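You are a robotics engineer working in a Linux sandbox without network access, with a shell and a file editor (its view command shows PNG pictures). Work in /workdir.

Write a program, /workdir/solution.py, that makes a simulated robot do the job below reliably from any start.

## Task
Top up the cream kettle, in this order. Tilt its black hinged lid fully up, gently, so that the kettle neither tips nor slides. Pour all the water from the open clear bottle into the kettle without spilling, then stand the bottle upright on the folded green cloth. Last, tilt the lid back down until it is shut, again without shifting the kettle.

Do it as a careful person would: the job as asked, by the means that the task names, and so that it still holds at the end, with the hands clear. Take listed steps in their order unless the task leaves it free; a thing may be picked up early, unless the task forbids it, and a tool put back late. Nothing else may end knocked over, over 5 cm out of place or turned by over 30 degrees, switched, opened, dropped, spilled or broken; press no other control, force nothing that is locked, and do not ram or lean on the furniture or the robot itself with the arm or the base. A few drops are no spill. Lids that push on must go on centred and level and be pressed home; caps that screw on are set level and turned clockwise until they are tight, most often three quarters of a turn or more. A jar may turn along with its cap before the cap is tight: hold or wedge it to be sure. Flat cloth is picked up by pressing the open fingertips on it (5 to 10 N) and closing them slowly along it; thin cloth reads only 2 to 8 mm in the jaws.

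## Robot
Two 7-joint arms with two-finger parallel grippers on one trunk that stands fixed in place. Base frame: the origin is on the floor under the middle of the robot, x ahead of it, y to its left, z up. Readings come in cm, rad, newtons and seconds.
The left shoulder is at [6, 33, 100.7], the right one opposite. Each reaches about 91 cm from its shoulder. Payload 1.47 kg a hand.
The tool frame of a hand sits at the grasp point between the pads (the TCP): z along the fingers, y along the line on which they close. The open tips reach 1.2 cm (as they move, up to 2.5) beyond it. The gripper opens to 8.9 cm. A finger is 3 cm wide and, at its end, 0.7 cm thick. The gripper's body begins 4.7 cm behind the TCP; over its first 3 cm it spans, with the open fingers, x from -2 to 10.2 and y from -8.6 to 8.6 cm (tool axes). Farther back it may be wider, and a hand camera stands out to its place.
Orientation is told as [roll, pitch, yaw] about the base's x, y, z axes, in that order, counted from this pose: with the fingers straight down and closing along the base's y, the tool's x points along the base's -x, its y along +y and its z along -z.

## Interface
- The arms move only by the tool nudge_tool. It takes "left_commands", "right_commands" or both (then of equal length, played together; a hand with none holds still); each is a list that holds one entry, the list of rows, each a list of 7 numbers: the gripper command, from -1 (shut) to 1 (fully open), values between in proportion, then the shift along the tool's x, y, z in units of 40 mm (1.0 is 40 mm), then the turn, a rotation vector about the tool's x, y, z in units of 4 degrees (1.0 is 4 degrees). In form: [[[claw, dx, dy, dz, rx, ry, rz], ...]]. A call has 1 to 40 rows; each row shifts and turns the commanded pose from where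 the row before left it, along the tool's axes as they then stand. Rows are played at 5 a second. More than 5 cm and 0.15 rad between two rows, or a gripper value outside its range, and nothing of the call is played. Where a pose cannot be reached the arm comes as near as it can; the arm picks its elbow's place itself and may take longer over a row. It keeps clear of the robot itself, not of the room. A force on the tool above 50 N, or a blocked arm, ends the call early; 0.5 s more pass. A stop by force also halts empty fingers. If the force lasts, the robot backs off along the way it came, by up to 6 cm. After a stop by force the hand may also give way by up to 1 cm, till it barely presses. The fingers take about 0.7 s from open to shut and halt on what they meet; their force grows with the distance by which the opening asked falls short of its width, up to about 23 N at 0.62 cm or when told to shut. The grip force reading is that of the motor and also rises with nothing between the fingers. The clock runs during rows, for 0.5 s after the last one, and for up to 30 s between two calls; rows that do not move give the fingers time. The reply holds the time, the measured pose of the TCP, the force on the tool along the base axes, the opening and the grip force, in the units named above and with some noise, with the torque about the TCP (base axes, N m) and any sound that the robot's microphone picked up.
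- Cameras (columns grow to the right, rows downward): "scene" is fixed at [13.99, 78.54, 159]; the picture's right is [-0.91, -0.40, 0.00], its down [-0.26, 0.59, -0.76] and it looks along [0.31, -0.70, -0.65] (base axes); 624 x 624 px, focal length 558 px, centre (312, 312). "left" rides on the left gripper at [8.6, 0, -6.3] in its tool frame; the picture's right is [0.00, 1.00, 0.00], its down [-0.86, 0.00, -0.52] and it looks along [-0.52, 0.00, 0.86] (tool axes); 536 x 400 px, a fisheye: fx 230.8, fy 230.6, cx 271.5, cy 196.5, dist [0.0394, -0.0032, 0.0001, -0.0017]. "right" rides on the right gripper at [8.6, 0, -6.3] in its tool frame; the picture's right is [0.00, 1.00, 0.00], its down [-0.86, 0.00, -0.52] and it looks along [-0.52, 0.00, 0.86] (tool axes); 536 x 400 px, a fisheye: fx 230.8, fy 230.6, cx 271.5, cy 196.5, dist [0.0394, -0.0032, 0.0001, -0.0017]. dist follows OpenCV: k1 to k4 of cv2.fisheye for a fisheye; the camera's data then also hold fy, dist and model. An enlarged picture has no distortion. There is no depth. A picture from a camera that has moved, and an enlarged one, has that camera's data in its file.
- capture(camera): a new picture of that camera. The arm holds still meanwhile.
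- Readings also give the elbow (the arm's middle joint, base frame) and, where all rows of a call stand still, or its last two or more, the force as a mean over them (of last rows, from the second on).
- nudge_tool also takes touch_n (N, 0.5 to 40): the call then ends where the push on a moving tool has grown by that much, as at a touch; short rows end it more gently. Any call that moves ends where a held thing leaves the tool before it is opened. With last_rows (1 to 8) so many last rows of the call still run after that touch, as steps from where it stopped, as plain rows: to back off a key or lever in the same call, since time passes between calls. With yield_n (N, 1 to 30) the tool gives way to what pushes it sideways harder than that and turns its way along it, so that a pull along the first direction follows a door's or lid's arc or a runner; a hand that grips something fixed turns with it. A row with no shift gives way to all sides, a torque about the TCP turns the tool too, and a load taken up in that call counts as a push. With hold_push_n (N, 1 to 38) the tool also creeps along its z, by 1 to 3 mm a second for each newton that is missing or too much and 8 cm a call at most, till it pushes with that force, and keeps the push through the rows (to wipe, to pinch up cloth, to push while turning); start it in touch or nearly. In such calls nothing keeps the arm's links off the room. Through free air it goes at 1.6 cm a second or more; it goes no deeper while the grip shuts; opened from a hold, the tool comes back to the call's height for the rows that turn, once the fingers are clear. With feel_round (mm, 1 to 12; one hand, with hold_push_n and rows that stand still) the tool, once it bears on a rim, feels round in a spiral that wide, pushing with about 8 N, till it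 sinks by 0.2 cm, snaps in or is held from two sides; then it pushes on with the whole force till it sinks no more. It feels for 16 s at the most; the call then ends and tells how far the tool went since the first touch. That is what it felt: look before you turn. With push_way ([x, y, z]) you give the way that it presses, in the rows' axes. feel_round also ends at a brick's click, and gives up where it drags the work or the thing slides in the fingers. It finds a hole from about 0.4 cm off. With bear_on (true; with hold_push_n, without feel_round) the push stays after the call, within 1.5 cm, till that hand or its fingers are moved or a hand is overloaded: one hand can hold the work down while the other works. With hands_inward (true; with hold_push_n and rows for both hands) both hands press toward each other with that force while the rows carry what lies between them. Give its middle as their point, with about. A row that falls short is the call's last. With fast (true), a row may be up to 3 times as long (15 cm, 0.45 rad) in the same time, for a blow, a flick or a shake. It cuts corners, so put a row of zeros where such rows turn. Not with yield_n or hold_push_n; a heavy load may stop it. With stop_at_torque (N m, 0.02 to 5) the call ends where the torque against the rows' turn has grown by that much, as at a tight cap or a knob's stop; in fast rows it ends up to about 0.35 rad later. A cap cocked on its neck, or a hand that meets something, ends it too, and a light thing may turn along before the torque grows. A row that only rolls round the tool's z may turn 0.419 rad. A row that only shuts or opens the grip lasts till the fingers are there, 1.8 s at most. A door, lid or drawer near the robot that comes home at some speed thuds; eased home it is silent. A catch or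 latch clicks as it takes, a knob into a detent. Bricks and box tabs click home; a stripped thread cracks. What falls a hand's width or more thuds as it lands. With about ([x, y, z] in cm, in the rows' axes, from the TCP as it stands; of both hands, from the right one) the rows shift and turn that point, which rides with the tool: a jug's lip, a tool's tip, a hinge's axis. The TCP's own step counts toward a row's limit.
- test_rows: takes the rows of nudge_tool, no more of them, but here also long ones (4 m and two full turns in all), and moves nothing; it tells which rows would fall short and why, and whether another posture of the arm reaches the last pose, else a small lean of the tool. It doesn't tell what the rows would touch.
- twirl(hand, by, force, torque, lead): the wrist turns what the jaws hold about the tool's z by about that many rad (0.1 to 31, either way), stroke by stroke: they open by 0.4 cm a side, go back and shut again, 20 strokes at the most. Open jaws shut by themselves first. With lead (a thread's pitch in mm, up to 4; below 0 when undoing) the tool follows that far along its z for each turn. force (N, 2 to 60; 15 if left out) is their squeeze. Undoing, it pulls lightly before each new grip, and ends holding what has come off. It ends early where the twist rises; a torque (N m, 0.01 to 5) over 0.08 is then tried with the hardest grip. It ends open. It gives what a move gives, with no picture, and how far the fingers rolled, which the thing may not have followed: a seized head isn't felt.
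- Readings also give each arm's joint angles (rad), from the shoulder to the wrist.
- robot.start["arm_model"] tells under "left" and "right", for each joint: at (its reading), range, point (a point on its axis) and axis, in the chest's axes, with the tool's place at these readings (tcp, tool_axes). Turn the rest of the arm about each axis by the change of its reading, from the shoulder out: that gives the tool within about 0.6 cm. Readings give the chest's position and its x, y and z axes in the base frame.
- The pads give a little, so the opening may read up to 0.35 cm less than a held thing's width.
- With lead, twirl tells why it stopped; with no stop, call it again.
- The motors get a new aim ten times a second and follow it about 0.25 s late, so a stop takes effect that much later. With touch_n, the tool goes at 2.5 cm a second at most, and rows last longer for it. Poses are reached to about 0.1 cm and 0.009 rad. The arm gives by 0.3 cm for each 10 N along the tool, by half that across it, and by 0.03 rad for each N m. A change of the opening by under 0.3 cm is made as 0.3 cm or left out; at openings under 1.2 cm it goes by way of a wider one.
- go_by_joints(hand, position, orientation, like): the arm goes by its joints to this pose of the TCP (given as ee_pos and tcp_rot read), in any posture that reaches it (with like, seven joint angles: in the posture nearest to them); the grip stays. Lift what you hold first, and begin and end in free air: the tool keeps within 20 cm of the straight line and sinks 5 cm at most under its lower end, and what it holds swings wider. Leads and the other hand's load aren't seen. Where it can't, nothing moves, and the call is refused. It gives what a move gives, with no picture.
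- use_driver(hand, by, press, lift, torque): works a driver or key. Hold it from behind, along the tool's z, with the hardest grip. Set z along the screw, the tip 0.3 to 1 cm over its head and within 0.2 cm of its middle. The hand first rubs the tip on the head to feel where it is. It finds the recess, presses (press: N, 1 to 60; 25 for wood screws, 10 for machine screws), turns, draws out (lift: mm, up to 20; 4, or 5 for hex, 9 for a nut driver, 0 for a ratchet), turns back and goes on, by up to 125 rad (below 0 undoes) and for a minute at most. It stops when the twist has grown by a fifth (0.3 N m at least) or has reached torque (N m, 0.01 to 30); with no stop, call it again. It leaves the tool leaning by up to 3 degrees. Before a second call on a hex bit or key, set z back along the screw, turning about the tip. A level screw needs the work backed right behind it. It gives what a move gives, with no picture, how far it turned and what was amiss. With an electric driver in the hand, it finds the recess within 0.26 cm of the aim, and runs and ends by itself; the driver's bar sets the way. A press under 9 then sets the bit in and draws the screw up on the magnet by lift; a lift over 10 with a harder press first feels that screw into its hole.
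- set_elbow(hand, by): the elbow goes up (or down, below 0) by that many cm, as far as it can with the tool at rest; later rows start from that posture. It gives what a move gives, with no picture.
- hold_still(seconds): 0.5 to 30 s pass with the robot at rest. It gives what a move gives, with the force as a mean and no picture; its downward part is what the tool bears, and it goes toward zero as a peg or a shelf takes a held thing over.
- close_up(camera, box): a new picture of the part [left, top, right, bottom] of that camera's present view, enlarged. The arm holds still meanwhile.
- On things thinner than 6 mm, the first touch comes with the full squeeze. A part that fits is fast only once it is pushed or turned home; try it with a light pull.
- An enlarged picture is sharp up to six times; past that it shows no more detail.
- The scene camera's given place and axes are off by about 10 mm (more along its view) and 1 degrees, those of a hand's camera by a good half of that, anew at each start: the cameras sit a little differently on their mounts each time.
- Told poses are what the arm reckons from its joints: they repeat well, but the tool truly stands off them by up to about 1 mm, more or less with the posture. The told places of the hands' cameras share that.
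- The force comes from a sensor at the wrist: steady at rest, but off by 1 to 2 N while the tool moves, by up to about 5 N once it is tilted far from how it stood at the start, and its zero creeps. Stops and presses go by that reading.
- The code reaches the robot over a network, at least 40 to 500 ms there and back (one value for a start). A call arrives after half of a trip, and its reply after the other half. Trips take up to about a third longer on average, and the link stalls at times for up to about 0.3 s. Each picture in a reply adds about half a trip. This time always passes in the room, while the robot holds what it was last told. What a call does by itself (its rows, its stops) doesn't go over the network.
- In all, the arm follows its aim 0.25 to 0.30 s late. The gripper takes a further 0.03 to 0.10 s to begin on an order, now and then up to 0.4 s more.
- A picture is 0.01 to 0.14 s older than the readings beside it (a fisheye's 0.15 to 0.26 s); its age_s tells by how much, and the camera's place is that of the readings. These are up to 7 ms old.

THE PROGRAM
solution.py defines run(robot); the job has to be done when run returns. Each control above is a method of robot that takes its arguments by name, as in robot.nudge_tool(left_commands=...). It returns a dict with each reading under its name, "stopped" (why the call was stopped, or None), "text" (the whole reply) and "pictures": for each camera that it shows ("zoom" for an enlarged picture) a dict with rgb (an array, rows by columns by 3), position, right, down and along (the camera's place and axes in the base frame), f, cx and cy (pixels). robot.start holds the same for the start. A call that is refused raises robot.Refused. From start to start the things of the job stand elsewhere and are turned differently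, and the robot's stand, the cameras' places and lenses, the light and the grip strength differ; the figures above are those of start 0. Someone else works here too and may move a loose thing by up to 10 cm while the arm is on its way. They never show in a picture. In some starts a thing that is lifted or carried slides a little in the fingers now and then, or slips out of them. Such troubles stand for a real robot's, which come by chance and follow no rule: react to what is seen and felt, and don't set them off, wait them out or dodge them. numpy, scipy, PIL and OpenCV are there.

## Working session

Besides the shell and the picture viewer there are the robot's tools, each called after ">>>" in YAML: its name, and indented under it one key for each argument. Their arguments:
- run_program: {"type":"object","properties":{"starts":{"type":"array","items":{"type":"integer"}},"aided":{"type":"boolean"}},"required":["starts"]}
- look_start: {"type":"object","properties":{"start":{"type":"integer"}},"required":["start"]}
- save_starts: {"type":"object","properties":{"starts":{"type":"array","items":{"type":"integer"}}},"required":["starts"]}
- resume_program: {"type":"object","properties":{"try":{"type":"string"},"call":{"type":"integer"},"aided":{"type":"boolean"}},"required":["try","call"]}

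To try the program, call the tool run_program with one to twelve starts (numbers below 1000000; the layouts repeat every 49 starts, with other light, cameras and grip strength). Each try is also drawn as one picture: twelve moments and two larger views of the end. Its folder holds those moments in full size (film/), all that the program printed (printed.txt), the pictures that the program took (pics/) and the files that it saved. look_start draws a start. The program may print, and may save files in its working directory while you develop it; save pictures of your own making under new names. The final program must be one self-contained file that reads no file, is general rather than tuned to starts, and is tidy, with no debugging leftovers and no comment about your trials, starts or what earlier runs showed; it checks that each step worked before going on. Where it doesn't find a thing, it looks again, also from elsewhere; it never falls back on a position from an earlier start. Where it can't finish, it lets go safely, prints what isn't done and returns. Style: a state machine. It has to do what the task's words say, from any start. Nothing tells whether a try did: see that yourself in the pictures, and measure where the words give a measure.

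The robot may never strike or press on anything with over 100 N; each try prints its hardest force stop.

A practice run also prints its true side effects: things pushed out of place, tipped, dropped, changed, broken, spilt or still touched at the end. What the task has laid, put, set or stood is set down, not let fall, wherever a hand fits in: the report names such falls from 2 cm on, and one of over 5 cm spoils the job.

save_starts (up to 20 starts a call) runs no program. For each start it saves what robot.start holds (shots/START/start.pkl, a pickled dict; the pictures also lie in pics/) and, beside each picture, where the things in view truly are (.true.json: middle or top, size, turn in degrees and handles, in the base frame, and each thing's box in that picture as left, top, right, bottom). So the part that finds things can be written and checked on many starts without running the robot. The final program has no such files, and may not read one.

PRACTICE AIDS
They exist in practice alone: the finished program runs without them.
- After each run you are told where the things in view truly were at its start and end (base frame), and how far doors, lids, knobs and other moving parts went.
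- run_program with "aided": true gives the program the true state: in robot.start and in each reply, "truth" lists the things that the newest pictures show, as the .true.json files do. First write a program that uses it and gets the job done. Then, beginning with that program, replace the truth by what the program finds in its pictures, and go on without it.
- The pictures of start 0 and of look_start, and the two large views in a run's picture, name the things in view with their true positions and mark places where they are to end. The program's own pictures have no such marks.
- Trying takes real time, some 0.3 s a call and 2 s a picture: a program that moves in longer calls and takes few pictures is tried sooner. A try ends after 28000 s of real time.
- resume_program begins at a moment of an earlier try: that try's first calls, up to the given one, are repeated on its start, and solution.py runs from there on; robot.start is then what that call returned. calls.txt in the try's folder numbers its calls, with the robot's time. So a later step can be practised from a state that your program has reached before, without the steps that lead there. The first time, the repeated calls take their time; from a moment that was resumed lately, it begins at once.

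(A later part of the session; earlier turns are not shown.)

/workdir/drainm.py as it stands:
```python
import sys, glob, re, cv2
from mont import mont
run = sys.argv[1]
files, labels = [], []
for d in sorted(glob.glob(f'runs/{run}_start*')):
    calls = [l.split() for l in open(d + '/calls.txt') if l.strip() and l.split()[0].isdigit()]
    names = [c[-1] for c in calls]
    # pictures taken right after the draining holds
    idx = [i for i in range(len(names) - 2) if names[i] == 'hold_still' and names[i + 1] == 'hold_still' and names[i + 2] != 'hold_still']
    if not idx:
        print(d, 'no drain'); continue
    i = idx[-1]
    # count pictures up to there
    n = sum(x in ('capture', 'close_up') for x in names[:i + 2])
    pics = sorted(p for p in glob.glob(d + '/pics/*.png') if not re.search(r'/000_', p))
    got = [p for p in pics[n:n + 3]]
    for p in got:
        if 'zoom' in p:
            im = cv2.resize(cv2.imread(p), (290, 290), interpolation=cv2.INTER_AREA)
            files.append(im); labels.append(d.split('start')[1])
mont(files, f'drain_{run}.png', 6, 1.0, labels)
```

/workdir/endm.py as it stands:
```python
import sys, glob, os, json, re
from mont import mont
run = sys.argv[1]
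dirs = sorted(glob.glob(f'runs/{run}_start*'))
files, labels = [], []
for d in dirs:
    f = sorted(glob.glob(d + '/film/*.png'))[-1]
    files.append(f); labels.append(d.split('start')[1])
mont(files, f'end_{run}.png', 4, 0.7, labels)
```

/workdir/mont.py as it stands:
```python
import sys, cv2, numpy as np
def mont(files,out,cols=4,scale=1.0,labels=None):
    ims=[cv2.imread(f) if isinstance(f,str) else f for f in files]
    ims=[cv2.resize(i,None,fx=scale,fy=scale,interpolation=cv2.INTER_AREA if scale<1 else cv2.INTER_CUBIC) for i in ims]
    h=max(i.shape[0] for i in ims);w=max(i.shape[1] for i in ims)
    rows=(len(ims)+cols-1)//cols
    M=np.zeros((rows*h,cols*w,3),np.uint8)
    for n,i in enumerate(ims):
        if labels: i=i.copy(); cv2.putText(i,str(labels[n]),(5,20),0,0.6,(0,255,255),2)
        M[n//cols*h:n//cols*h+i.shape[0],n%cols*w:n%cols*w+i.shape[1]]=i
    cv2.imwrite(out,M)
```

>>> run_program:
  starts: [1076,1077,1078,1079,1080,1081,1096,1097,1098,1118,1121,1123]

```text
start 1076: the program ran to its end; ended at 585 s after 334 calls; force stops 0; side effects: none; picture: runs/044_start1076/film.png
truly, at the start (base frame, cm): kettle lid middle [76.1, -24.5, 96.1], turned to -0.0 degrees (shut 0.0, open 82.0); water bottle middle [62.9, 16.0, 86.6], turned 151.0 degrees; kettle middle [73.8, -23.6, 85.9], turned 163.0 degrees; folded cleaning cloth middle [57.9, 38.9, 77.0], turned 140.0 degrees
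truly, at the end (base frame, cm): kettle lid middle [76.1, -24.5, 96.1], turned to -0.0 degrees (shut 0.0, open 82.0); water bottle middle [56.3, 37.3, 88.7], turned -172.0 degrees; kettle middle [73.8, -23.6, 85.9], turned 163.0 degrees; folded cleaning cloth middle [57.9, 38.9, 77.0], turned 140.0 degrees
truly, parts that move: kettle lid turns from 0 (shut) to 82 (open) degrees: -0 at the start, -0 to 82 on the way, -0 at the end; kettle switch turns from 0 (shut) to 14 (open) degrees: 0 at the start, 0 to 0 on the way, 0 at the end; kitchen scale tare button slides from 0 (shut) to 2 (open) mm: -0 at the start, -0 to -0 on the way, -0 at the end
0 s: survey the bench
73 s: see what is left to do
73 s: tilt the lid up
220 s: see what is left to do
240 s: take the bottle
317 s: pour the water into the kettle
387 s: stand the bottle down
436 s: see what is left to do
446 s: tilt the lid shut
567 s: see what is left to do
The kettle is topped up and shut, and the bottle stands on the cloth.

start 1077: the program ran to its end; ended at 505 s after 314 calls; force stops 0; side effects: none; picture: runs/044_start1077/film.png
truly, at the start (base frame, cm): kettle lid middle [66.6, -25.8, 95.9], turned to -0.0 degrees (shut 0.0, open 82.0); water bottle middle [72.6, -6.7, 86.6], turned 68.0 degrees; kettle middle [66.6, -28.6, 85.8], turned -91.0 degrees; folded cleaning cloth middle [57.4, 13.4, 77.0], turned 57.0 degrees
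truly, at the end (base frame, cm): kettle lid middle [66.6, -25.9, 95.9], turned to -0.0 degrees (shut 0.0, open 82.0); water bottle middle [57.2, 13.4, 88.7], turned 92.0 degrees; kettle middle [66.6, -28.7, 85.8], turned -91.0 degrees; folded cleaning cloth middle [57.4, 13.4, 77.0], turned 57.0 degrees
truly, parts that move: kettle lid turns from 0 (shut) to 82 (open) degrees: -0 at the start, -0 to 82 on the way, -0 at the end; kettle switch turns from 0 (shut) to 14 (open) degrees: -0 at the start, -0 to -0 on the way, 0 at the end
0 s: survey the bench
60 s: see what is left to do
60 s: tilt the lid up
178 s: see what is left to do
187 s: take the bottle
255 s: pour the water into the kettle
310 s: stand the bottle down
352 s: see what is left to do
364 s: tilt the lid shut
484 s: see what is left to do
The kettle is topped up and shut, and the bottle stands on the cloth.

start 1078: the program ran to its end; ended at 449 s after 322 calls; force stops 0; side effects: none; picture: runs/044_start1078/film.png
truly, at the start (base frame, cm): kettle lid middle [69.1, -16.2, 96.0], turned to -0.0 degrees (shut 0.0, open 82.0); water bottle middle [48.3, 10.7, 86.6], turned -123.0 degrees; kettle middle [68.0, -13.8, 85.9], turned 116.0 degrees; folded cleaning cloth middle [49.7, 36.2, 77.0], turned -25.0 degrees
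truly, at the end (base frame, cm): kettle lid middle [69.0, -16.2, 96.0], turned to -0.0 degrees (shut 0.0, open 82.0); water bottle middle [49.7, 36.7, 88.7], turned -133.0 degrees; kettle middle [68.0, -13.8, 85.9], turned 116.0 degrees; folded cleaning cloth middle [49.7, 36.2, 77.0], turned -25.0 degrees
truly, parts that move: kettle lid turns from 0 (shut) to 82 (open) degrees: -0 at the start, -0 to 82 on the way, -0 at the end; kettle switch turns from 0 (shut) to 14 (open) degrees: 0 at the start, 0 to 0 on the way, 0 at the end
0 s: survey the bench
50 s: see what is left to do
50 s: tilt the lid up
160 s: see what is left to do
166 s: take the bottle
222 s: pour the water into the kettle
272 s: stand the bottle down
311 s: see what is left to do
317 s: tilt the lid shut
437 s: see what is left to do
The kettle is topped up and shut, and the bottle stands on the cloth.

start 1079: the program ran to its end; ended at 404 s after 307 calls; force stops 0; side effects: none; picture: runs/044_start1079/film.png
truly, at the start (base frame, cm): kettle lid middle [68.0, -26.1, 96.0], turned to -0.0 degrees (shut 0.0, open 82.0); water bottle middle [50.9, 3.4, 86.6], turned -141.0 degrees; kettle middle [66.3, -28.0, 85.9], turned -133.0 degrees; folded cleaning cloth middle [55.7, 37.4, 77.0], turned 17.0 degrees
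truly, at the end (base frame, cm): kettle lid middle [67.9, -26.1, 96.0], turned to -0.0 degrees (shut 0.0, open 82.0); water bottle middle [55.9, 37.9, 88.7], turned -142.0 degrees; kettle middle [66.2, -28.0, 85.9], turned -133.0 degrees; folded cleaning cloth middle [55.7, 37.4, 77.0], turned 17.0 degrees
truly, parts that move: kettle lid turns from 0 (shut) to 82 (open) degrees: -0 at the start, -0 to 82 on the way, -0 at the end; kettle switch turns from 0 (shut) to 14 (open) degrees: 0 at the start, 0 to 0 on the way, 0 at the end
0 s: survey the bench
44 s: see what is left to do
44 s: tilt the lid up
138 s: see what is left to do
142 s: take the bottle
196 s: pour the water into the kettle
247 s: stand the bottle down
284 s: see what is left to do
294 s: tilt the lid shut
392 s: see what is left to do
The kettle is topped up and shut, and the bottle stands on the cloth.

start 1080: the program ran to its end; ended at 601 s after 381 calls; force stops 0; side effects: none; picture: runs/044_start1080/film.png
truly, at the start (base frame, cm): kettle lid middle [70.8, -32.9, 95.9], turned to -0.0 degrees (shut 0.0, open 82.0); water bottle middle [60.4, 18.7, 86.6], turned 39.0 degrees; kettle middle [68.1, -32.1, 85.8], turned 163.0 degrees; folded cleaning cloth middle [59.3, 45.7, 77.0], turned -6.0 degrees
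truly, at the end (base frame, cm): kettle lid middle [70.6, -32.8, 95.9], turned to -0.0 degrees (shut 0.0, open 82.0); water bottle middle [59.1, 45.5, 88.7], turned 79.0 degrees; kettle middle [68.0, -32.0, 85.8], turned 163.0 degrees; folded cleaning cloth middle [59.3, 45.7, 77.0], turned -6.0 degrees
truly, parts that move: kettle lid turns from 0 (shut) to 82 (open) degrees: -0 at the start, -0 to 82 on the way, -0 at the end; kettle switch turns from 0 (shut) to 14 (open) degrees: -0 at the start, -0 to -0 on the way, 0 at the end
0 s: survey the bench
55 s: see what is left to do
55 s: tilt the lid up
182 s: see what is left to do
195 s: take the bottle
261 s: pour the water into the kettle
318 s: stand the bottle down
363 s: see what is left to do
376 s: take the bottle
434 s: stand the bottle down
478 s: see what is left to do
482 s: tilt the lid shut
590 s: see what is left to do
The kettle is topped up and shut, and the bottle stands on the cloth.

start 1081: the program ran to its end; ended at 565 s after 320 calls; force stops 0; side effects: none; picture: runs/044_start1081/film.png
truly, at the start (base frame, cm): kettle lid middle [57.9, -33.8, 95.9], turned to -0.0 degrees (shut 0.0, open 82.0); water bottle middle [66.6, 5.7, 86.6], turned -72.0 degrees; kettle middle [58.9, -31.2, 85.8], turned 69.0 degrees; folded cleaning cloth middle [56.0, 39.8, 77.0], turned -5.0 degrees
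truly, at the end (base frame, cm): kettle lid middle [57.9, -33.8, 95.9], turned to -0.0 degrees (shut 0.0, open 82.0); water bottle middle [55.6, 39.7, 88.7], turned -125.0 degrees; kettle middle [58.9, -31.2, 85.8], turned 69.0 degrees; folded cleaning cloth middle [56.0, 39.8, 77.0], turned -5.0 degrees
truly, parts that move: kettle lid turns from 0 (shut) to 82 (open) degrees: -0 at the start, -0 to 81.8 on the way, -0 at the end; kettle switch turns from 0 (shut) to 14 (open) degrees: -0 at the start, -0 to -0 on the way, 0 at the end
0 s: survey the bench
65 s: see what is left to do
65 s: tilt the lid up
187 s: see what is left to do
194 s: take the bottle
270 s: pour the water into the kettle
343 s: stand the bottle down
399 s: see what is left to do
402 s: tilt the lid shut
546 s: see what is left to do
The kettle is topped up and shut, and the bottle stands on the cloth.

start 1096: the program ran to its end; ended at 455 s after 306 calls; force stops 0; side effects: none; picture: runs/044_start1096/film.png
truly, at the start (base frame, cm): kettle lid middle [75.0, -22.8, 95.9], turned to -0.0 degrees (shut 0.0, open 82.0); water bottle middle [55.3, 15.3, 86.6], turned 60.0 degrees; kettle middle [76.7, -25.1, 85.8], turned -54.0 degrees; folded cleaning cloth middle [59.5, 44.3, 77.0], turned 21.0 degrees
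truly, at the end (base frame, cm): kettle lid middle [75.0, -22.9, 95.9], turned to -0.0 degrees (shut 0.0, open 82.0); water bottle middle [59.8, 43.9, 88.7], turned -3.0 degrees; kettle middle [76.6, -25.1, 85.8], turned -54.0 degrees; folded cleaning cloth middle [59.5, 44.3, 77.0], turned 21.0 degrees
truly, parts that move: kettle lid turns from 0 (shut) to 82 (open) degrees: -0 at the start, -0 to 82 on the way, -0 at the end; kettle switch turns from 0 (shut) to 14 (open) degrees: -0 at the start, -0 to -0 on the way, 0 at the end
0 s: survey the bench
52 s: see what is left to do
52 s: tilt the lid up
158 s: see what is left to do
164 s: take the bottle
225 s: pour the water into the kettle
277 s: stand the bottle down
319 s: see what is left to do
330 s: tilt the lid shut
441 s: see what is left to do
The kettle is topped up and shut, and the bottle stands on the cloth.

start 1097: the program ran to its end; ended at 421 s after 310 calls; force stops 0; side effects: none; picture: runs/044_start1097/film.png
truly, at the start (base frame, cm): kettle lid middle [60.6, -38.2, 95.9], turned to -0.0 degrees (shut 0.0, open 82.0); water bottle middle [69.6, 1.9, 86.6], turned -75.0 degrees; kettle middle [60.2, -40.9, 85.8], turned -97.0 degrees; folded cleaning cloth middle [54.1, 44.6, 77.0], turned -29.0 degrees
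truly, at the end (base frame, cm): kettle lid middle [60.6, -38.2, 95.9], turned to -0.0 degrees (shut 0.0, open 82.0); water bottle middle [54.0, 44.5, 88.7], turned -19.0 degrees; kettle middle [60.2, -41.0, 85.8], turned -97.0 degrees; folded cleaning cloth middle [54.1, 44.6, 77.0], turned -29.0 degrees
truly, parts that move: kettle lid turns from 0 (shut) to 82 (open) degrees: -0 at the start, -0 to 82 on the way, -0 at the end; kettle switch turns from 0 (shut) to 14 (open) degrees: -0 at the start, -0 to -0 on the way, 0 at the end
0 s: survey the bench
48 s: see what is left to do
48 s: tilt the lid up
151 s: see what is left to do
158 s: take the bottle
215 s: pour the water into the kettle
262 s: stand the bottle down
300 s: see what is left to do
310 s: tilt the lid shut
405 s: see what is left to do
The kettle is topped up and shut, and the bottle stands on the cloth.

start 1098: the program ran to its end; ended at 446 s after 308 calls; force stops 0; side effects: none; picture: runs/044_start1098/film.png
truly, at the start (base frame, cm): kettle lid middle [61.3, -26.9, 95.9], turned to -0.0 degrees (shut 0.0, open 82.0); water bottle middle [50.2, 5.0, 86.6], turned 104.0 degrees; kettle middle [61.7, -29.7, 85.8], turned -81.0 degrees; folded cleaning cloth middle [57.2, 22.7, 77.0], turned -62.0 degrees
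truly, at the end (base frame, cm): kettle lid middle [61.3, -27.0, 95.9], turned to -0.0 degrees (shut 0.0, open 82.0); water bottle middle [57.5, 22.7, 88.7], turned 84.0 degrees; kettle middle [61.7, -29.8, 85.8], turned -81.0 degrees; folded cleaning cloth middle [57.2, 22.7, 77.0], turned -62.0 degrees
truly, parts that move: kettle lid turns from 0 (shut) to 82 (open) degrees: -0 at the start, -0 to 82 on the way, -0 at the end; kettle switch turns from 0 (shut) to 14 (open) degrees: -0 at the start, -0 to -0 on the way, 0 at the end
0 s: survey the bench
51 s: see what is left to do
51 s: tilt the lid up
158 s: see what is left to do
167 s: take the bottle
227 s: pour the water into the kettle
280 s: stand the bottle down
318 s: see what is left to do
329 s: tilt the lid shut
428 s: see what is left to do
The kettle is topped up and shut, and the bottle stands on the cloth.

start 1118: the program ran to its end; ended at 428 s after 306 calls; force stops 0; side effects: none; picture: runs/044_start1118/film.png
truly, at the start (base frame, cm): kettle lid middle [67.9, -35.8, 95.9], turned to -0.0 degrees (shut 0.0, open 82.0); water bottle middle [76.4, -7.7, 86.6], turned -4.0 degrees; kettle middle [70.7, -36.4, 85.8], turned -12.0 degrees; folded cleaning cloth middle [64.8, 16.7, 77.0], turned 178.0 degrees
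truly, at the end (base frame, cm): kettle lid middle [68.0, -35.9, 95.9], turned to -0.0 degrees (shut 0.0, open 82.0); water bottle middle [64.3, 16.3, 88.7], turned 3.0 degrees; kettle middle [70.8, -36.5, 85.8], turned -10.0 degrees; folded cleaning cloth middle [64.8, 16.7, 77.0], turned 178.0 degrees
truly, parts that move: kettle lid turns from 0 (shut) to 82 (open) degrees: -0 at the start, -0 to 82 on the way, -0 at the end; kettle switch turns from 0 (shut) to 14 (open) degrees: -0 at the start, -0 to -0 on the way, 0 at the end
0 s: survey the bench
50 s: see what is left to do
50 s: tilt the lid up
157 s: see what is left to do
162 s: take the bottle
220 s: pour the water into the kettle
268 s: stand the bottle down
308 s: see what is left to do
325 s: tilt the lid shut
416 s: see what is left to do
The kettle is topped up and shut, and the bottle stands on the cloth.

start 1121: the program ran to its end; ended at 498 s after 301 calls; force stops 0; side effects: none; picture: runs/044_start1121/film.png
truly, at the start (base frame, cm): kettle lid middle [48.5, -15.0, 95.9], turned to -0.0 degrees (shut 0.0, open 82.0); water bottle middle [57.7, 9.4, 86.6], turned 12.0 degrees; kettle middle [51.2, -14.2, 85.8], turned 20.0 degrees; folded cleaning cloth middle [55.8, 53.5, 77.0], turned -37.0 degrees
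truly, at the end (base frame, cm): kettle lid middle [48.6, -15.0, 95.9], turned to -0.0 degrees (shut 0.0, open 82.0); water bottle middle [56.0, 53.3, 88.7], turned 61.0 degrees; kettle middle [51.3, -14.2, 85.8], turned 20.0 degrees; folded cleaning cloth middle [55.8, 53.5, 77.0], turned -37.0 degrees
truly, parts that move: kettle lid turns from 0 (shut) to 82 (open) degrees: -0 at the start, -0 to 82 on the way, -0 at the end; kettle switch turns from 0 (shut) to 14 (open) degrees: -0 at the start, -0 to -0 on the way, 0 at the end
0 s: survey the bench
58 s: see what is left to do
58 s: tilt the lid up
178 s: see what is left to do
187 s: take the bottle
256 s: pour the water into the kettle
311 s: stand the bottle down
352 s: see what is left to do
364 s: tilt the lid shut
482 s: see what is left to do
The kettle is topped up and shut, and the bottle stands on the cloth.

start 1123: the program ran to its end; ended at 439 s after 307 calls; force stops 0; side effects: none; picture: runs/044_start1123/film.png
truly, at the start (base frame, cm): kettle lid middle [60.2, -28.7, 95.9], turned to -0.0 degrees (shut 0.0, open 82.0); water bottle middle [63.7, 2.8, 86.6], turned -145.0 degrees; kettle middle [59.3, -31.4, 85.8], turned -109.0 degrees; folded cleaning cloth middle [59.1, 26.6, 77.0], turned 56.0 degrees
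truly, at the end (base frame, cm): kettle lid middle [60.3, -28.8, 95.9], turned to -0.0 degrees (shut 0.0, open 82.0); water bottle middle [59.1, 26.7, 88.7], turned -127.0 degrees; kettle middle [59.3, -31.4, 85.8], turned -109.0 degrees; folded cleaning cloth middle [59.1, 26.6, 77.0], turned 56.0 degrees
truly, parts that move: kettle lid turns from 0 (shut) to 82 (open) degrees: -0 at the start, -0 to 82 on the way, -0 at the end; kettle switch turns from 0 (shut) to 14 (open) degrees: -0 at the start, -0 to -0 on the way, 0 at the end
0 s: survey the bench
51 s: see what is left to do
51 s: tilt the lid up
155 s: see what is left to do
164 s: take the bottle
222 s: pour the water into the kettle
270 s: stand the bottle down
307 s: see what is left to do
318 s: tilt the lid shut
421 s: see what is left to do
The kettle is topped up and shut, and the bottle stands on the cloth.
```

```bash
cd /workdir; python endm.py 044; python drainm.py 044; ls -la end_044.png drain_044.png
```

```text
-rw-r--r-- 1 agent agent 4531267 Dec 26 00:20 drain_044.png
-rw-r--r-- 1 agent agent 1455685 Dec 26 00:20 end_044.png
```

View /workdir/end_044.png

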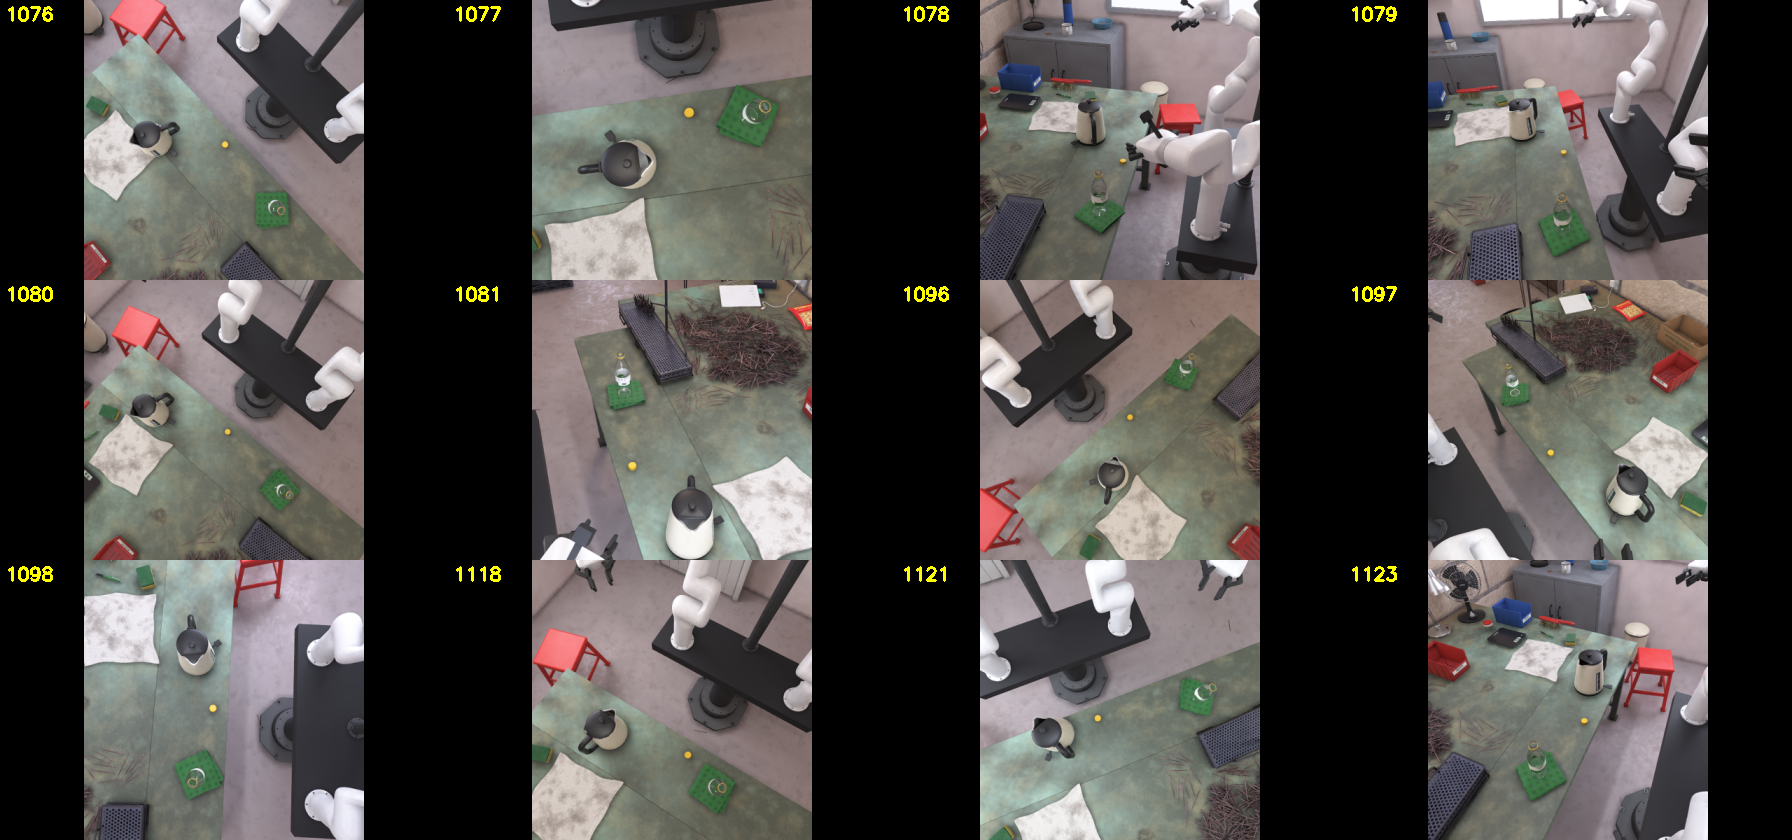

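View /workdir/drain_044.png

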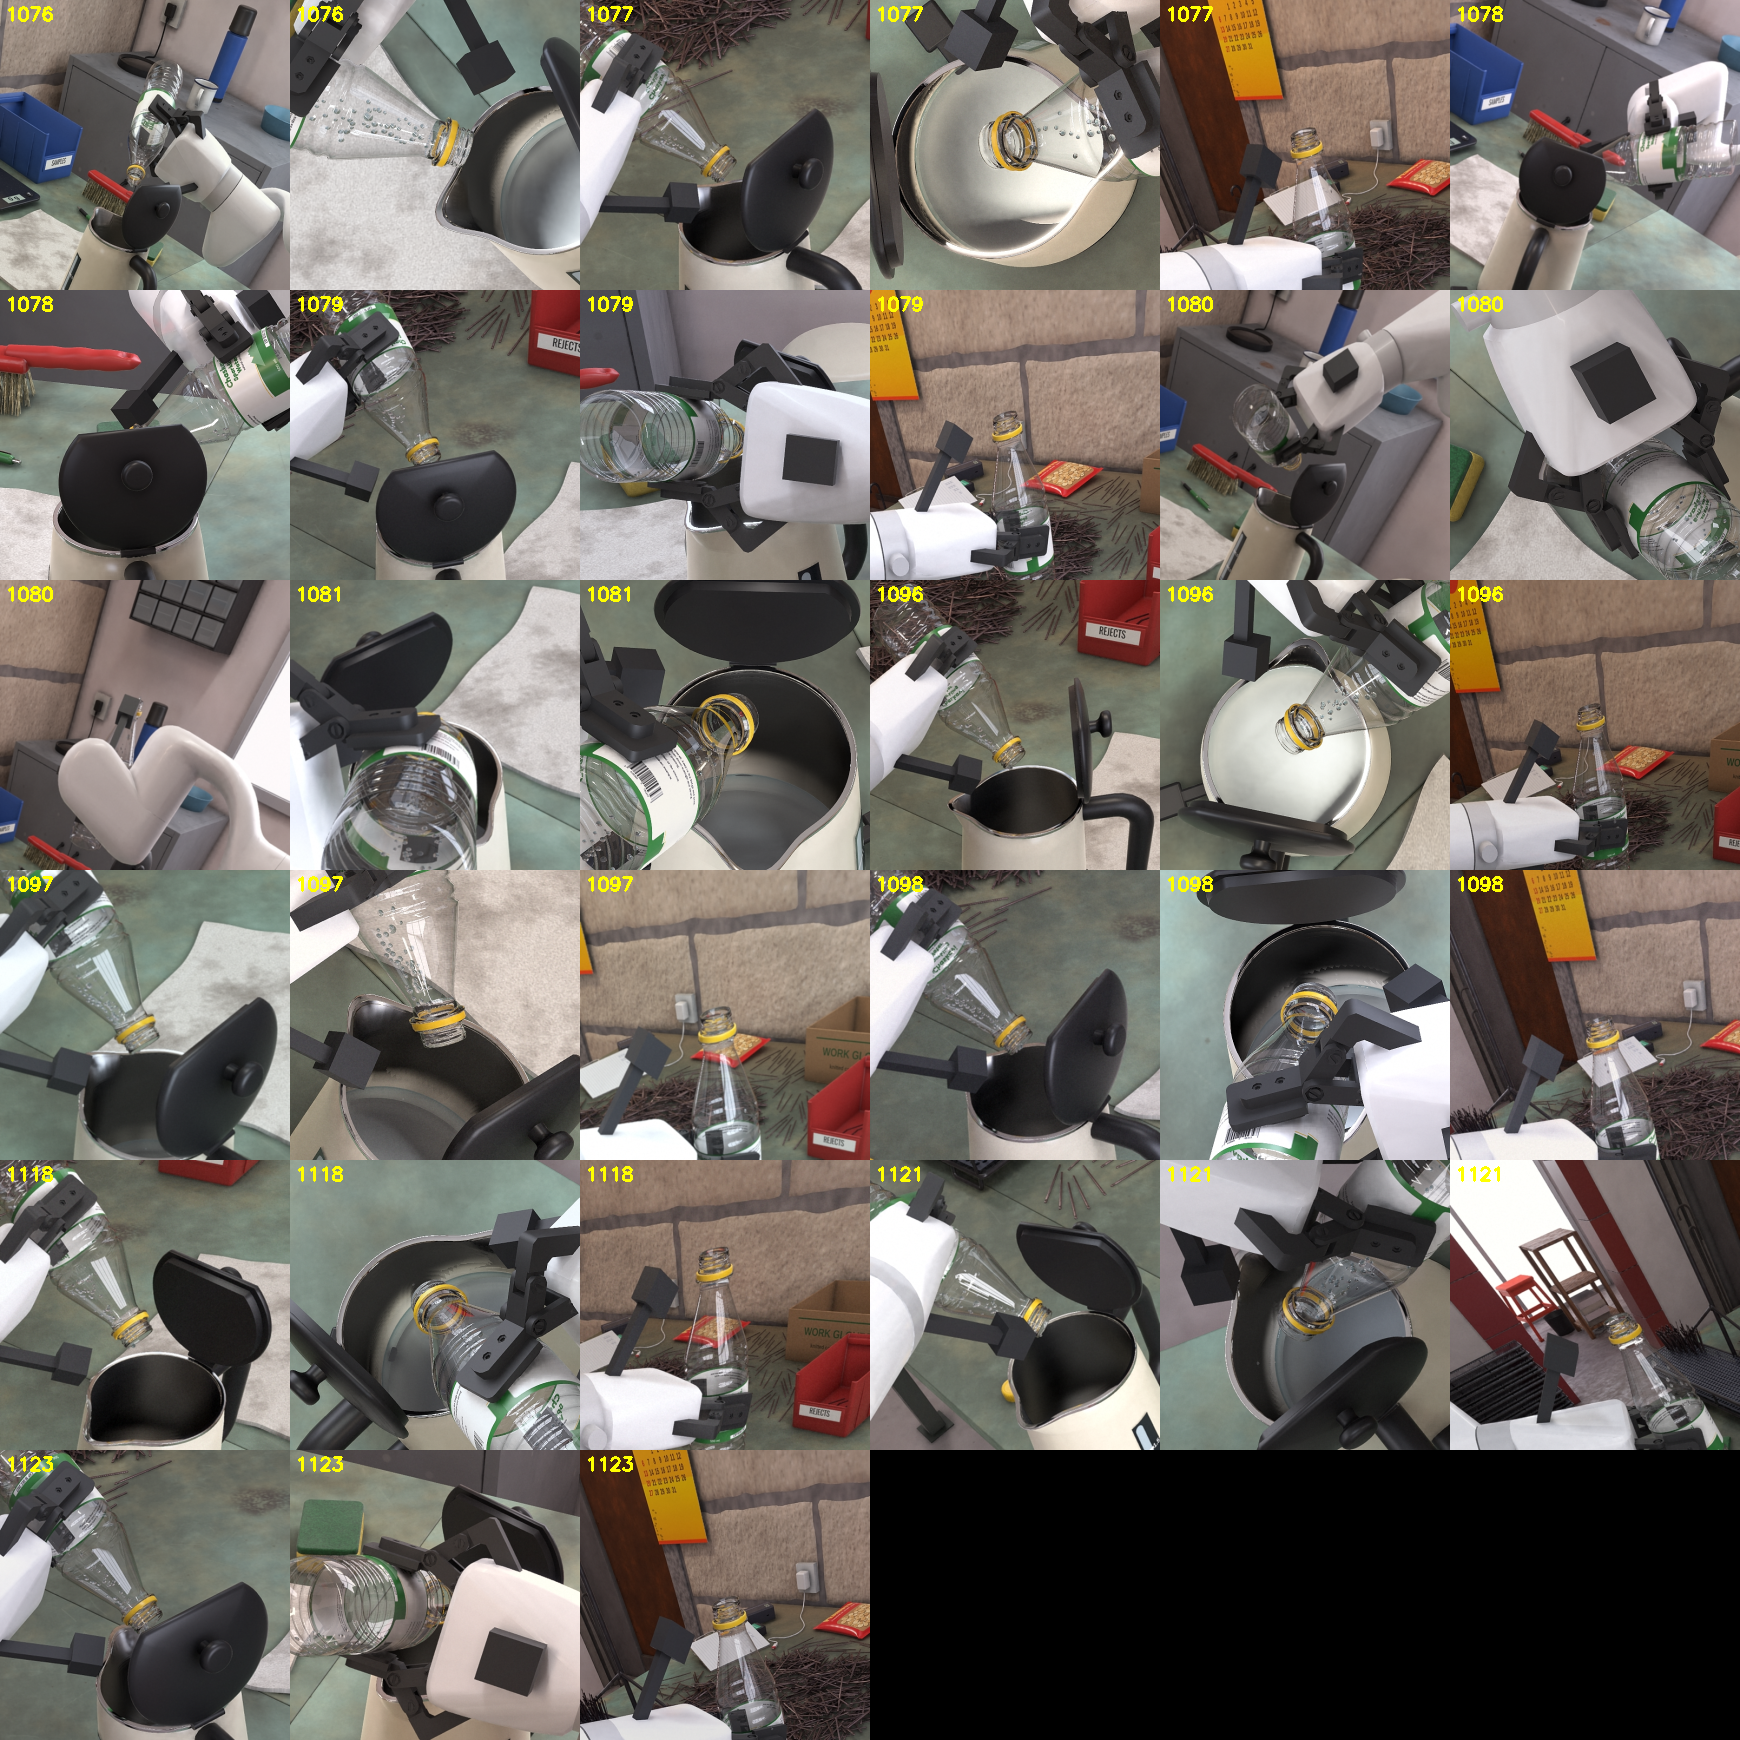

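>>> run_program:
  starts: [490004,490005,490006,490007,490008,490009,490010,490011,490012,490013,490014,490015]

```text
start 490004: the program ran to its end; ended at 480 s after 310 calls; force stops 0; side effects: none; picture: runs/045_start490004/film.png
truly, at the start (base frame, cm): kettle lid middle [60.5, -22.8, 95.9], turned to -0.0 degrees (shut 0.0, open 82.0); water bottle middle [58.6, 10.9, 86.6], turned -36.0 degrees; kettle middle [62.1, -20.5, 85.8], turned 56.0 degrees; folded cleaning cloth middle [64.9, 37.2, 77.0], turned -104.0 degrees
truly, at the end (base frame, cm): kettle lid middle [60.5, -22.8, 95.9], turned to -0.0 degrees (shut 0.0, open 82.0); water bottle middle [64.8, 36.9, 88.7], turned -17.0 degrees; kettle middle [62.1, -20.5, 85.8], turned 56.0 degrees; folded cleaning cloth middle [64.9, 37.2, 77.0], turned -104.0 degrees
truly, parts that move: kettle lid turns from 0 (shut) to 82 (open) degrees: -0 at the start, -0 to 82 on the way, -0 at the end; kettle switch turns from 0 (shut) to 14 (open) degrees: -0 at the start, -0 to -0 on the way, 0 at the end
0 s: survey the bench
57 s: see what is left to do
57 s: tilt the lid up
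172 s: see what is left to do
179 s: take the bottle
242 s: pour the water into the kettle
302 s: stand the bottle down
348 s: see what is left to do
360 s: tilt the lid shut
462 s: see what is left to do
The kettle is topped up and shut, and the bottle stands on the cloth.

start 490005: the program ran to its end; ended at 424 s after 309 calls; force stops 0; side effects: none; picture: runs/045_start490005/film.png
truly, at the start (base frame, cm): kettle lid middle [62.8, -28.3, 95.9], turned to -0.0 degrees (shut 0.0, open 82.0); water bottle middle [55.2, 5.9, 86.6], turned -29.0 degrees; kettle middle [62.7, -31.1, 85.8], turned -92.0 degrees; folded cleaning cloth middle [51.0, 42.0, 77.0], turned -99.0 degrees
truly, at the end (base frame, cm): kettle lid middle [62.8, -28.4, 95.9], turned to -0.0 degrees (shut 0.0, open 82.0); water bottle middle [51.3, 41.2, 88.7], turned -9.0 degrees; kettle middle [62.7, -31.2, 85.8], turned -92.0 degrees; folded cleaning cloth middle [51.0, 42.0, 77.0], turned -99.0 degrees
truly, parts that move: kettle lid turns from 0 (shut) to 82 (open) degrees: -0 at the start, -0 to 82 on the way, -0 at the end; kettle switch turns from 0 (shut) to 14 (open) degrees: -0 at the start, -0 to -0 on the way, 0 at the end
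0 s: survey the bench
49 s: see what is left to do
49 s: tilt the lid up
151 s: see what is left to do
160 s: take the bottle
213 s: pour the water into the kettle
262 s: stand the bottle down
299 s: see what is left to do
309 s: tilt the lid shut
405 s: see what is left to do
The kettle is topped up and shut, and the bottle stands on the cloth.

start 490006: the program ran to its end; ended at 448 s after 329 calls; force stops 0; side effects: none; picture: runs/045_start490006/film.png
truly, at the start (base frame, cm): kettle lid middle [69.9, -43.9, 95.9], turned to -0.0 degrees (shut 0.0, open 82.0); water bottle middle [74.7, 2.8, 86.6], turned 167.0 degrees; kettle middle [72.4, -42.6, 85.8], turned 29.0 degrees; folded cleaning cloth middle [55.3, 23.9, 77.0], turned -116.0 degrees
truly, at the end (base frame, cm): kettle lid middle [69.9, -43.8, 95.9], turned to -0.0 degrees (shut 0.0, open 82.0); water bottle middle [55.0, 23.5, 88.7], turned -160.0 degrees; kettle middle [72.4, -42.6, 85.8], turned 28.0 degrees; folded cleaning cloth middle [55.3, 23.9, 77.0], turned -116.0 degrees
truly, parts that move: kettle lid turns from 0 (shut) to 82 (open) degrees: -0 at the start, -0 to 82 on the way, -0 at the end; kettle switch turns from 0 (shut) to 14 (open) degrees: -0 at the start, -0 to -0 on the way, 0 at the end
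0 s: survey the bench
49 s: see what is left to do
49 s: tilt the lid up
164 s: see what is left to do
171 s: take the bottle
225 s: pour the water into the kettle
280 s: stand the bottle down
323 s: see what is left to do
329 s: tilt the lid shut
430 s: see what is left to do
The kettle is topped up and shut, and the bottle stands on the cloth.

start 490007: the program ran to its end; ended at 430 s after 306 calls; force stops 0; side effects: none; picture: runs/045_start490007/film.png
truly, at the start (base frame, cm): kettle lid middle [56.4, -26.2, 95.9], turned to -0.0 degrees (shut 0.0, open 82.0); water bottle middle [63.7, 3.2, 86.6], turned 130.0 degrees; kettle middle [53.6, -26.6, 85.8], turned -172.0 degrees; folded cleaning cloth middle [53.6, 31.6, 77.0], turned -6.0 degrees; lid middle [48.0, 5.0, 76.6], turned -90.0 degrees
truly, at the end (base frame, cm): kettle lid middle [56.3, -26.3, 95.9], turned to -0.0 degrees (shut 0.0, open 82.0); water bottle middle [53.5, 32.0, 88.7], turned 78.0 degrees; kettle middle [53.6, -26.6, 85.8], turned -172.0 degrees; folded cleaning cloth middle [53.6, 31.6, 77.0], turned -6.0 degrees
truly, parts that move: kettle lid turns from 0 (shut) to 82 (open) degrees: -0 at the start, -0 to 82 on the way, -0 at the end; kettle switch turns from 0 (shut) to 14 (open) degrees: -0 at the start, -0 to -0 on the way, 0 at the end
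0 s: survey the bench
50 s: see what is left to do
50 s: tilt the lid up
152 s: see what is left to do
158 s: take the bottle
214 s: pour the water into the kettle
271 s: stand the bottle down
313 s: see what is left to do
318 s: tilt the lid shut
415 s: see what is left to do
The kettle is topped up and shut, and the bottle stands on the cloth.

start 490008: the program ran to its end; ended at 468 s after 326 calls; force stops 0; side effects: none; picture: runs/045_start490008/film.png
truly, at the start (base frame, cm): kettle lid middle [68.4, -36.4, 95.9], turned to -0.0 degrees (shut 0.0, open 82.0); water bottle middle [67.8, -1.8, 86.6], turned -143.0 degrees; kettle middle [67.4, -39.1, 85.8], turned -110.0 degrees; folded cleaning cloth middle [70.8, 21.8, 77.0], turned -72.0 degrees
truly, at the end (base frame, cm): kettle lid middle [68.3, -36.6, 95.9], turned to -0.0 degrees (shut 0.0, open 82.0); water bottle middle [70.5, 21.9, 88.7], turned -119.0 degrees; kettle middle [67.3, -39.2, 85.8], turned -111.0 degrees; folded cleaning cloth middle [70.8, 21.8, 77.0], turned -72.0 degrees
truly, parts that move: kettle lid turns from 0 (shut) to 82 (open) degrees: -0 at the start, -0 to 82 on the way, -0 at the end; kettle switch turns from 0 (shut) to 14 (open) degrees: -0 at the start, -0 to -0 on the way, 0 at the end
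0 s: survey the bench
48 s: see what is left to do
48 s: tilt the lid up
156 s: see what is left to do
162 s: take the bottle
225 s: pour the water into the kettle
287 s: stand the bottle down
332 s: see what is left to do
344 s: tilt the lid shut
450 s: see what is left to do
The kettle is topped up and shut, and the bottle stands on the cloth.

start 490009: the program ran to its end; ended at 415 s after 302 calls; force stops 0; side effects: none; picture: runs/045_start490009/film.png
truly, at the start (base frame, cm): kettle lid middle [68.3, -25.7, 95.9], turned to -0.0 degrees (shut 0.0, open 82.0); water bottle middle [66.5, -3.3, 86.6], turned -85.0 degrees; kettle middle [68.4, -22.9, 85.8], turned 90.0 degrees; folded cleaning cloth middle [58.8, 25.5, 77.0], turned -45.0 degrees
truly, at the end (base frame, cm): kettle lid middle [68.4, -25.6, 95.9], turned to -0.0 degrees (shut 0.0, open 82.0); water bottle middle [58.7, 25.6, 88.7], turned -9.0 degrees; kettle middle [68.5, -22.8, 85.8], turned 90.0 degrees; folded cleaning cloth middle [58.8, 25.5, 77.0], turned -45.0 degrees
truly, parts that move: kettle lid turns from 0 (shut) to 82 (open) degrees: -0 at the start, -0 to 82 on the way, -0 at the end; kettle switch turns from 0 (shut) to 14 (open) degrees: -0 at the start, -0 to -0 on the way, 0 at the end
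0 s: survey the bench
50 s: see what is left to do
50 s: tilt the lid up
149 s: see what is left to do
155 s: take the bottle
211 s: pour the water into the kettle
274 s: stand the bottle down
313 s: see what is left to do
324 s: tilt the lid shut
406 s: see what is left to do
The kettle is topped up and shut, and the bottle stands on the cloth.

start 490010: the program ran to its end; ended at 443 s after 312 calls; force stops 0; side effects: none; picture: runs/045_start490010/film.png
truly, at the start (base frame, cm): kettle lid middle [67.4, -8.7, 95.9], turned to -0.0 degrees (shut 0.0, open 82.0); water bottle middle [54.9, 9.3, 86.6], turned 139.0 degrees; kettle middle [68.2, -11.4, 85.8], turned -72.0 degrees; folded cleaning cloth middle [56.4, 36.0, 77.0], turned 100.0 degrees
truly, at the end (base frame, cm): kettle lid middle [67.5, -8.8, 95.9], turned to -0.0 degrees (shut 0.0, open 82.0); water bottle middle [56.0, 36.1, 88.7], turned 158.0 degrees; kettle middle [68.3, -11.5, 85.8], turned -72.0 degrees; folded cleaning cloth middle [56.4, 36.0, 77.0], turned 100.0 degrees
truly, parts that move: kettle lid turns from 0 (shut) to 82 (open) degrees: -0 at the start, -0 to 82 on the way, -0 at the end; kettle switch turns from 0 (shut) to 14 (open) degrees: -0 at the start, -0 to -0 on the way, 0 at the end
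0 s: survey the bench
51 s: see what is left to do
51 s: tilt the lid up
167 s: see what is left to do
175 s: take the bottle
230 s: pour the water into the kettle
278 s: stand the bottle down
312 s: see what is left to do
323 s: tilt the lid shut
428 s: see what is left to do
The kettle is topped up and shut, and the bottle stands on the cloth.

start 490011: the program ran to its end; ended at 451 s after 319 calls; force stops 0; side effects: none; picture: runs/045_start490011/film.png
truly, at the start (base frame, cm): kettle lid middle [68.7, -1.6, 95.9], turned to -0.0 degrees (shut 0.0, open 82.0); water bottle middle [51.8, 10.2, 86.6], turned -172.0 degrees; kettle middle [69.4, -4.3, 85.8], turned -73.0 degrees; folded cleaning cloth middle [65.5, 26.0, 77.0], turned -108.0 degrees
truly, at the end (base frame, cm): kettle lid middle [68.7, -1.8, 95.9], turned to -0.0 degrees (shut 0.0, open 82.0); water bottle middle [65.6, 26.0, 88.7], turned 164.0 degrees; kettle middle [69.4, -4.5, 85.8], turned -73.0 degrees; folded cleaning cloth middle [65.5, 26.0, 77.0], turned -108.0 degrees
truly, parts that move: kettle lid turns from 0 (shut) to 82 (open) degrees: -0 at the start, -0 to 82 on the way, -0 at the end; kettle switch turns from 0 (shut) to 14 (open) degrees: -0 at the start, -0 to -0 on the way, 0 at the end
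0 s: survey the bench
54 s: see what is left to do
54 s: tilt the lid up
156 s: see what is left to do
162 s: take the bottle
223 s: pour the water into the kettle
274 s: stand the bottle down
311 s: see what is left to do
322 s: tilt the lid shut
436 s: see what is left to do
The kettle is topped up and shut, and the bottle stands on the cloth.

start 490012: the program ran to its end; ended at 460 s after 343 calls; force stops 0; side effects: none; picture: runs/045_start490012/film.png
truly, at the start (base frame, cm): kettle lid middle [71.3, -32.6, 95.9], turned to -0.0 degrees (shut 0.0, open 82.0); water bottle middle [60.3, -9.2, 86.6], turned 74.0 degrees; kettle middle [68.9, -31.1, 85.8], turned 150.0 degrees; folded cleaning cloth middle [67.3, 24.5, 77.0], turned -89.0 degrees
truly, at the end (base frame, cm): kettle lid middle [71.3, -32.6, 95.9], turned to -0.0 degrees (shut 0.0, open 82.0); water bottle middle [67.1, 24.2, 88.7], turned 153.0 degrees; kettle middle [68.9, -31.1, 85.8], turned 150.0 degrees; folded cleaning cloth middle [67.3, 24.5, 77.0], turned -89.0 degrees
truly, parts that move: kettle lid turns from 0 (shut) to 82 (open) degrees: -0 at the start, -0 to 82 on the way, -0 at the end; kettle switch turns from 0 (shut) to 14 (open) degrees: -0 at the start, -0 to -0 on the way, 0 at the end
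0 s: survey the bench
58 s: see what is left to do
58 s: tilt the lid up
166 s: see what is left to do
178 s: take the bottle
236 s: pour the water into the kettle
299 s: stand the bottle down
340 s: see what is left to do
346 s: tilt the lid shut
448 s: see what is left to do
The kettle is topped up and shut, and the bottle stands on the cloth.

start 490013: the program ran to its end; ended at 445 s after 310 calls; force stops 0; side effects: none; picture: runs/045_start490013/film.png
truly, at the start (base frame, cm): kettle lid middle [55.5, -28.6, 95.9], turned to -0.0 degrees (shut 0.0, open 82.0); water bottle middle [69.1, 10.3, 86.6], turned 130.0 degrees; kettle middle [53.1, -30.1, 85.8], turned -148.0 degrees; folded cleaning cloth middle [51.6, 42.0, 77.0], turned 33.0 degrees; lid middle [48.0, 5.0, 76.6], turned -90.0 degrees
truly, at the end (base frame, cm): kettle lid middle [55.4, -28.8, 95.9], turned to -0.0 degrees (shut 0.0, open 82.0); water bottle middle [51.6, 42.3, 88.7], turned 82.0 degrees; kettle middle [52.9, -30.2, 85.8], turned -149.0 degrees; folded cleaning cloth middle [51.6, 42.0, 77.0], turned 33.0 degrees
truly, parts that move: kettle lid turns from 0 (shut) to 82 (open) degrees: -0 at the start, -0 to 82 on the way, -0 at the end; kettle switch turns from 0 (shut) to 14 (open) degrees: -0 at the start, -0 to -0 on the way, 0 at the end
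0 s: survey the bench
52 s: see what is left to do
52 s: tilt the lid up
154 s: see what is left to do
158 s: take the bottle
215 s: pour the water into the kettle
271 s: stand the bottle down
313 s: see what is left to do
317 s: tilt the lid shut
432 s: see what is left to do
The kettle is topped up and shut, and the bottle stands on the cloth.

start 490014: the program ran to its end; ended at 473 s after 297 calls; force stops 0; side effects: none; picture: runs/045_start490014/film.png
truly, at the start (base frame, cm): kettle lid middle [79.9, -20.0, 96.0], turned to -0.0 degrees (shut 0.0, open 82.0); water bottle middle [57.4, -17.8, 86.6], turned -120.0 degrees; kettle middle [77.3, -19.5, 85.9], turned 168.0 degrees; folded cleaning cloth middle [66.9, 15.4, 77.0], turned 41.0 degrees
truly, at the end (base frame, cm): kettle lid middle [79.9, -20.0, 96.0], turned to -0.0 degrees (shut 0.0, open 82.0); water bottle middle [66.6, 16.0, 88.7], turned -34.0 degrees; kettle middle [77.3, -19.5, 85.9], turned 168.0 degrees; folded cleaning cloth middle [66.9, 15.4, 77.0], turned 41.0 degrees
truly, parts that move: kettle lid turns from 0 (shut) to 82 (open) degrees: -0 at the start, -0 to 82 on the way, -0 at the end; kettle switch turns from 0 (shut) to 14 (open) degrees: 0 at the start, 0 to 0 on the way, 0 at the end
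0 s: survey the bench
53 s: see what is left to do
53 s: tilt the lid up
166 s: see what is left to do
170 s: take the bottle
237 s: pour the water into the kettle
300 s: stand the bottle down
339 s: see what is left to do
352 s: tilt the lid shut
459 s: see what is left to do
The kettle is topped up and shut, and the bottle stands on the cloth.

start 490015: the program ran to its end; ended at 540 s after 321 calls; force stops 0; side effects: none; picture: runs/045_start490015/film.png
truly, at the start (base frame, cm): kettle lid middle [67.1, -7.8, 95.9], turned to -0.0 degrees (shut 0.0, open 82.0); water bottle middle [70.6, 8.4, 86.6], turned -58.0 degrees; kettle middle [64.3, -8.2, 85.8], turned -171.0 degrees; folded cleaning cloth middle [59.8, 32.5, 77.0], turned -18.0 degrees
truly, at the end (base frame, cm): kettle lid middle [66.9, -7.8, 95.9], turned to -0.0 degrees (shut 0.0, open 82.0); water bottle middle [59.4, 32.5, 88.7], turned -43.0 degrees; kettle middle [64.1, -8.2, 85.8], turned -170.0 degrees; folded cleaning cloth middle [59.8, 32.5, 77.0], turned -18.0 degrees
truly, parts that move: kettle lid turns from 0 (shut) to 82 (open) degrees: -0 at the start, -0 to 82 on the way, -0 at the end; kettle switch turns from 0 (shut) to 14 (open) degrees: -0 at the start, -0 to -0 on the way, 0 at the end
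0 s: survey the bench
61 s: see what is left to do
61 s: tilt the lid up
198 s: see what is left to do
212 s: take the bottle
282 s: pour the water into the kettle
347 s: stand the bottle down
398 s: see what is left to do
402 s: tilt the lid shut
524 s: see what is left to do
The kettle is topped up and shut, and the bottle stands on the cloth.
```

```bash
cd /workdir; python endm.py 045; python drainm.py 045; ls -la end_045.png drain_045.png
```

```text
-rw-r--r-- 1 agent agent 4352260 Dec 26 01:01 drain_045.png
-rw-r--r-- 1 agent agent 1413698 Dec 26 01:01 end_045.png
```

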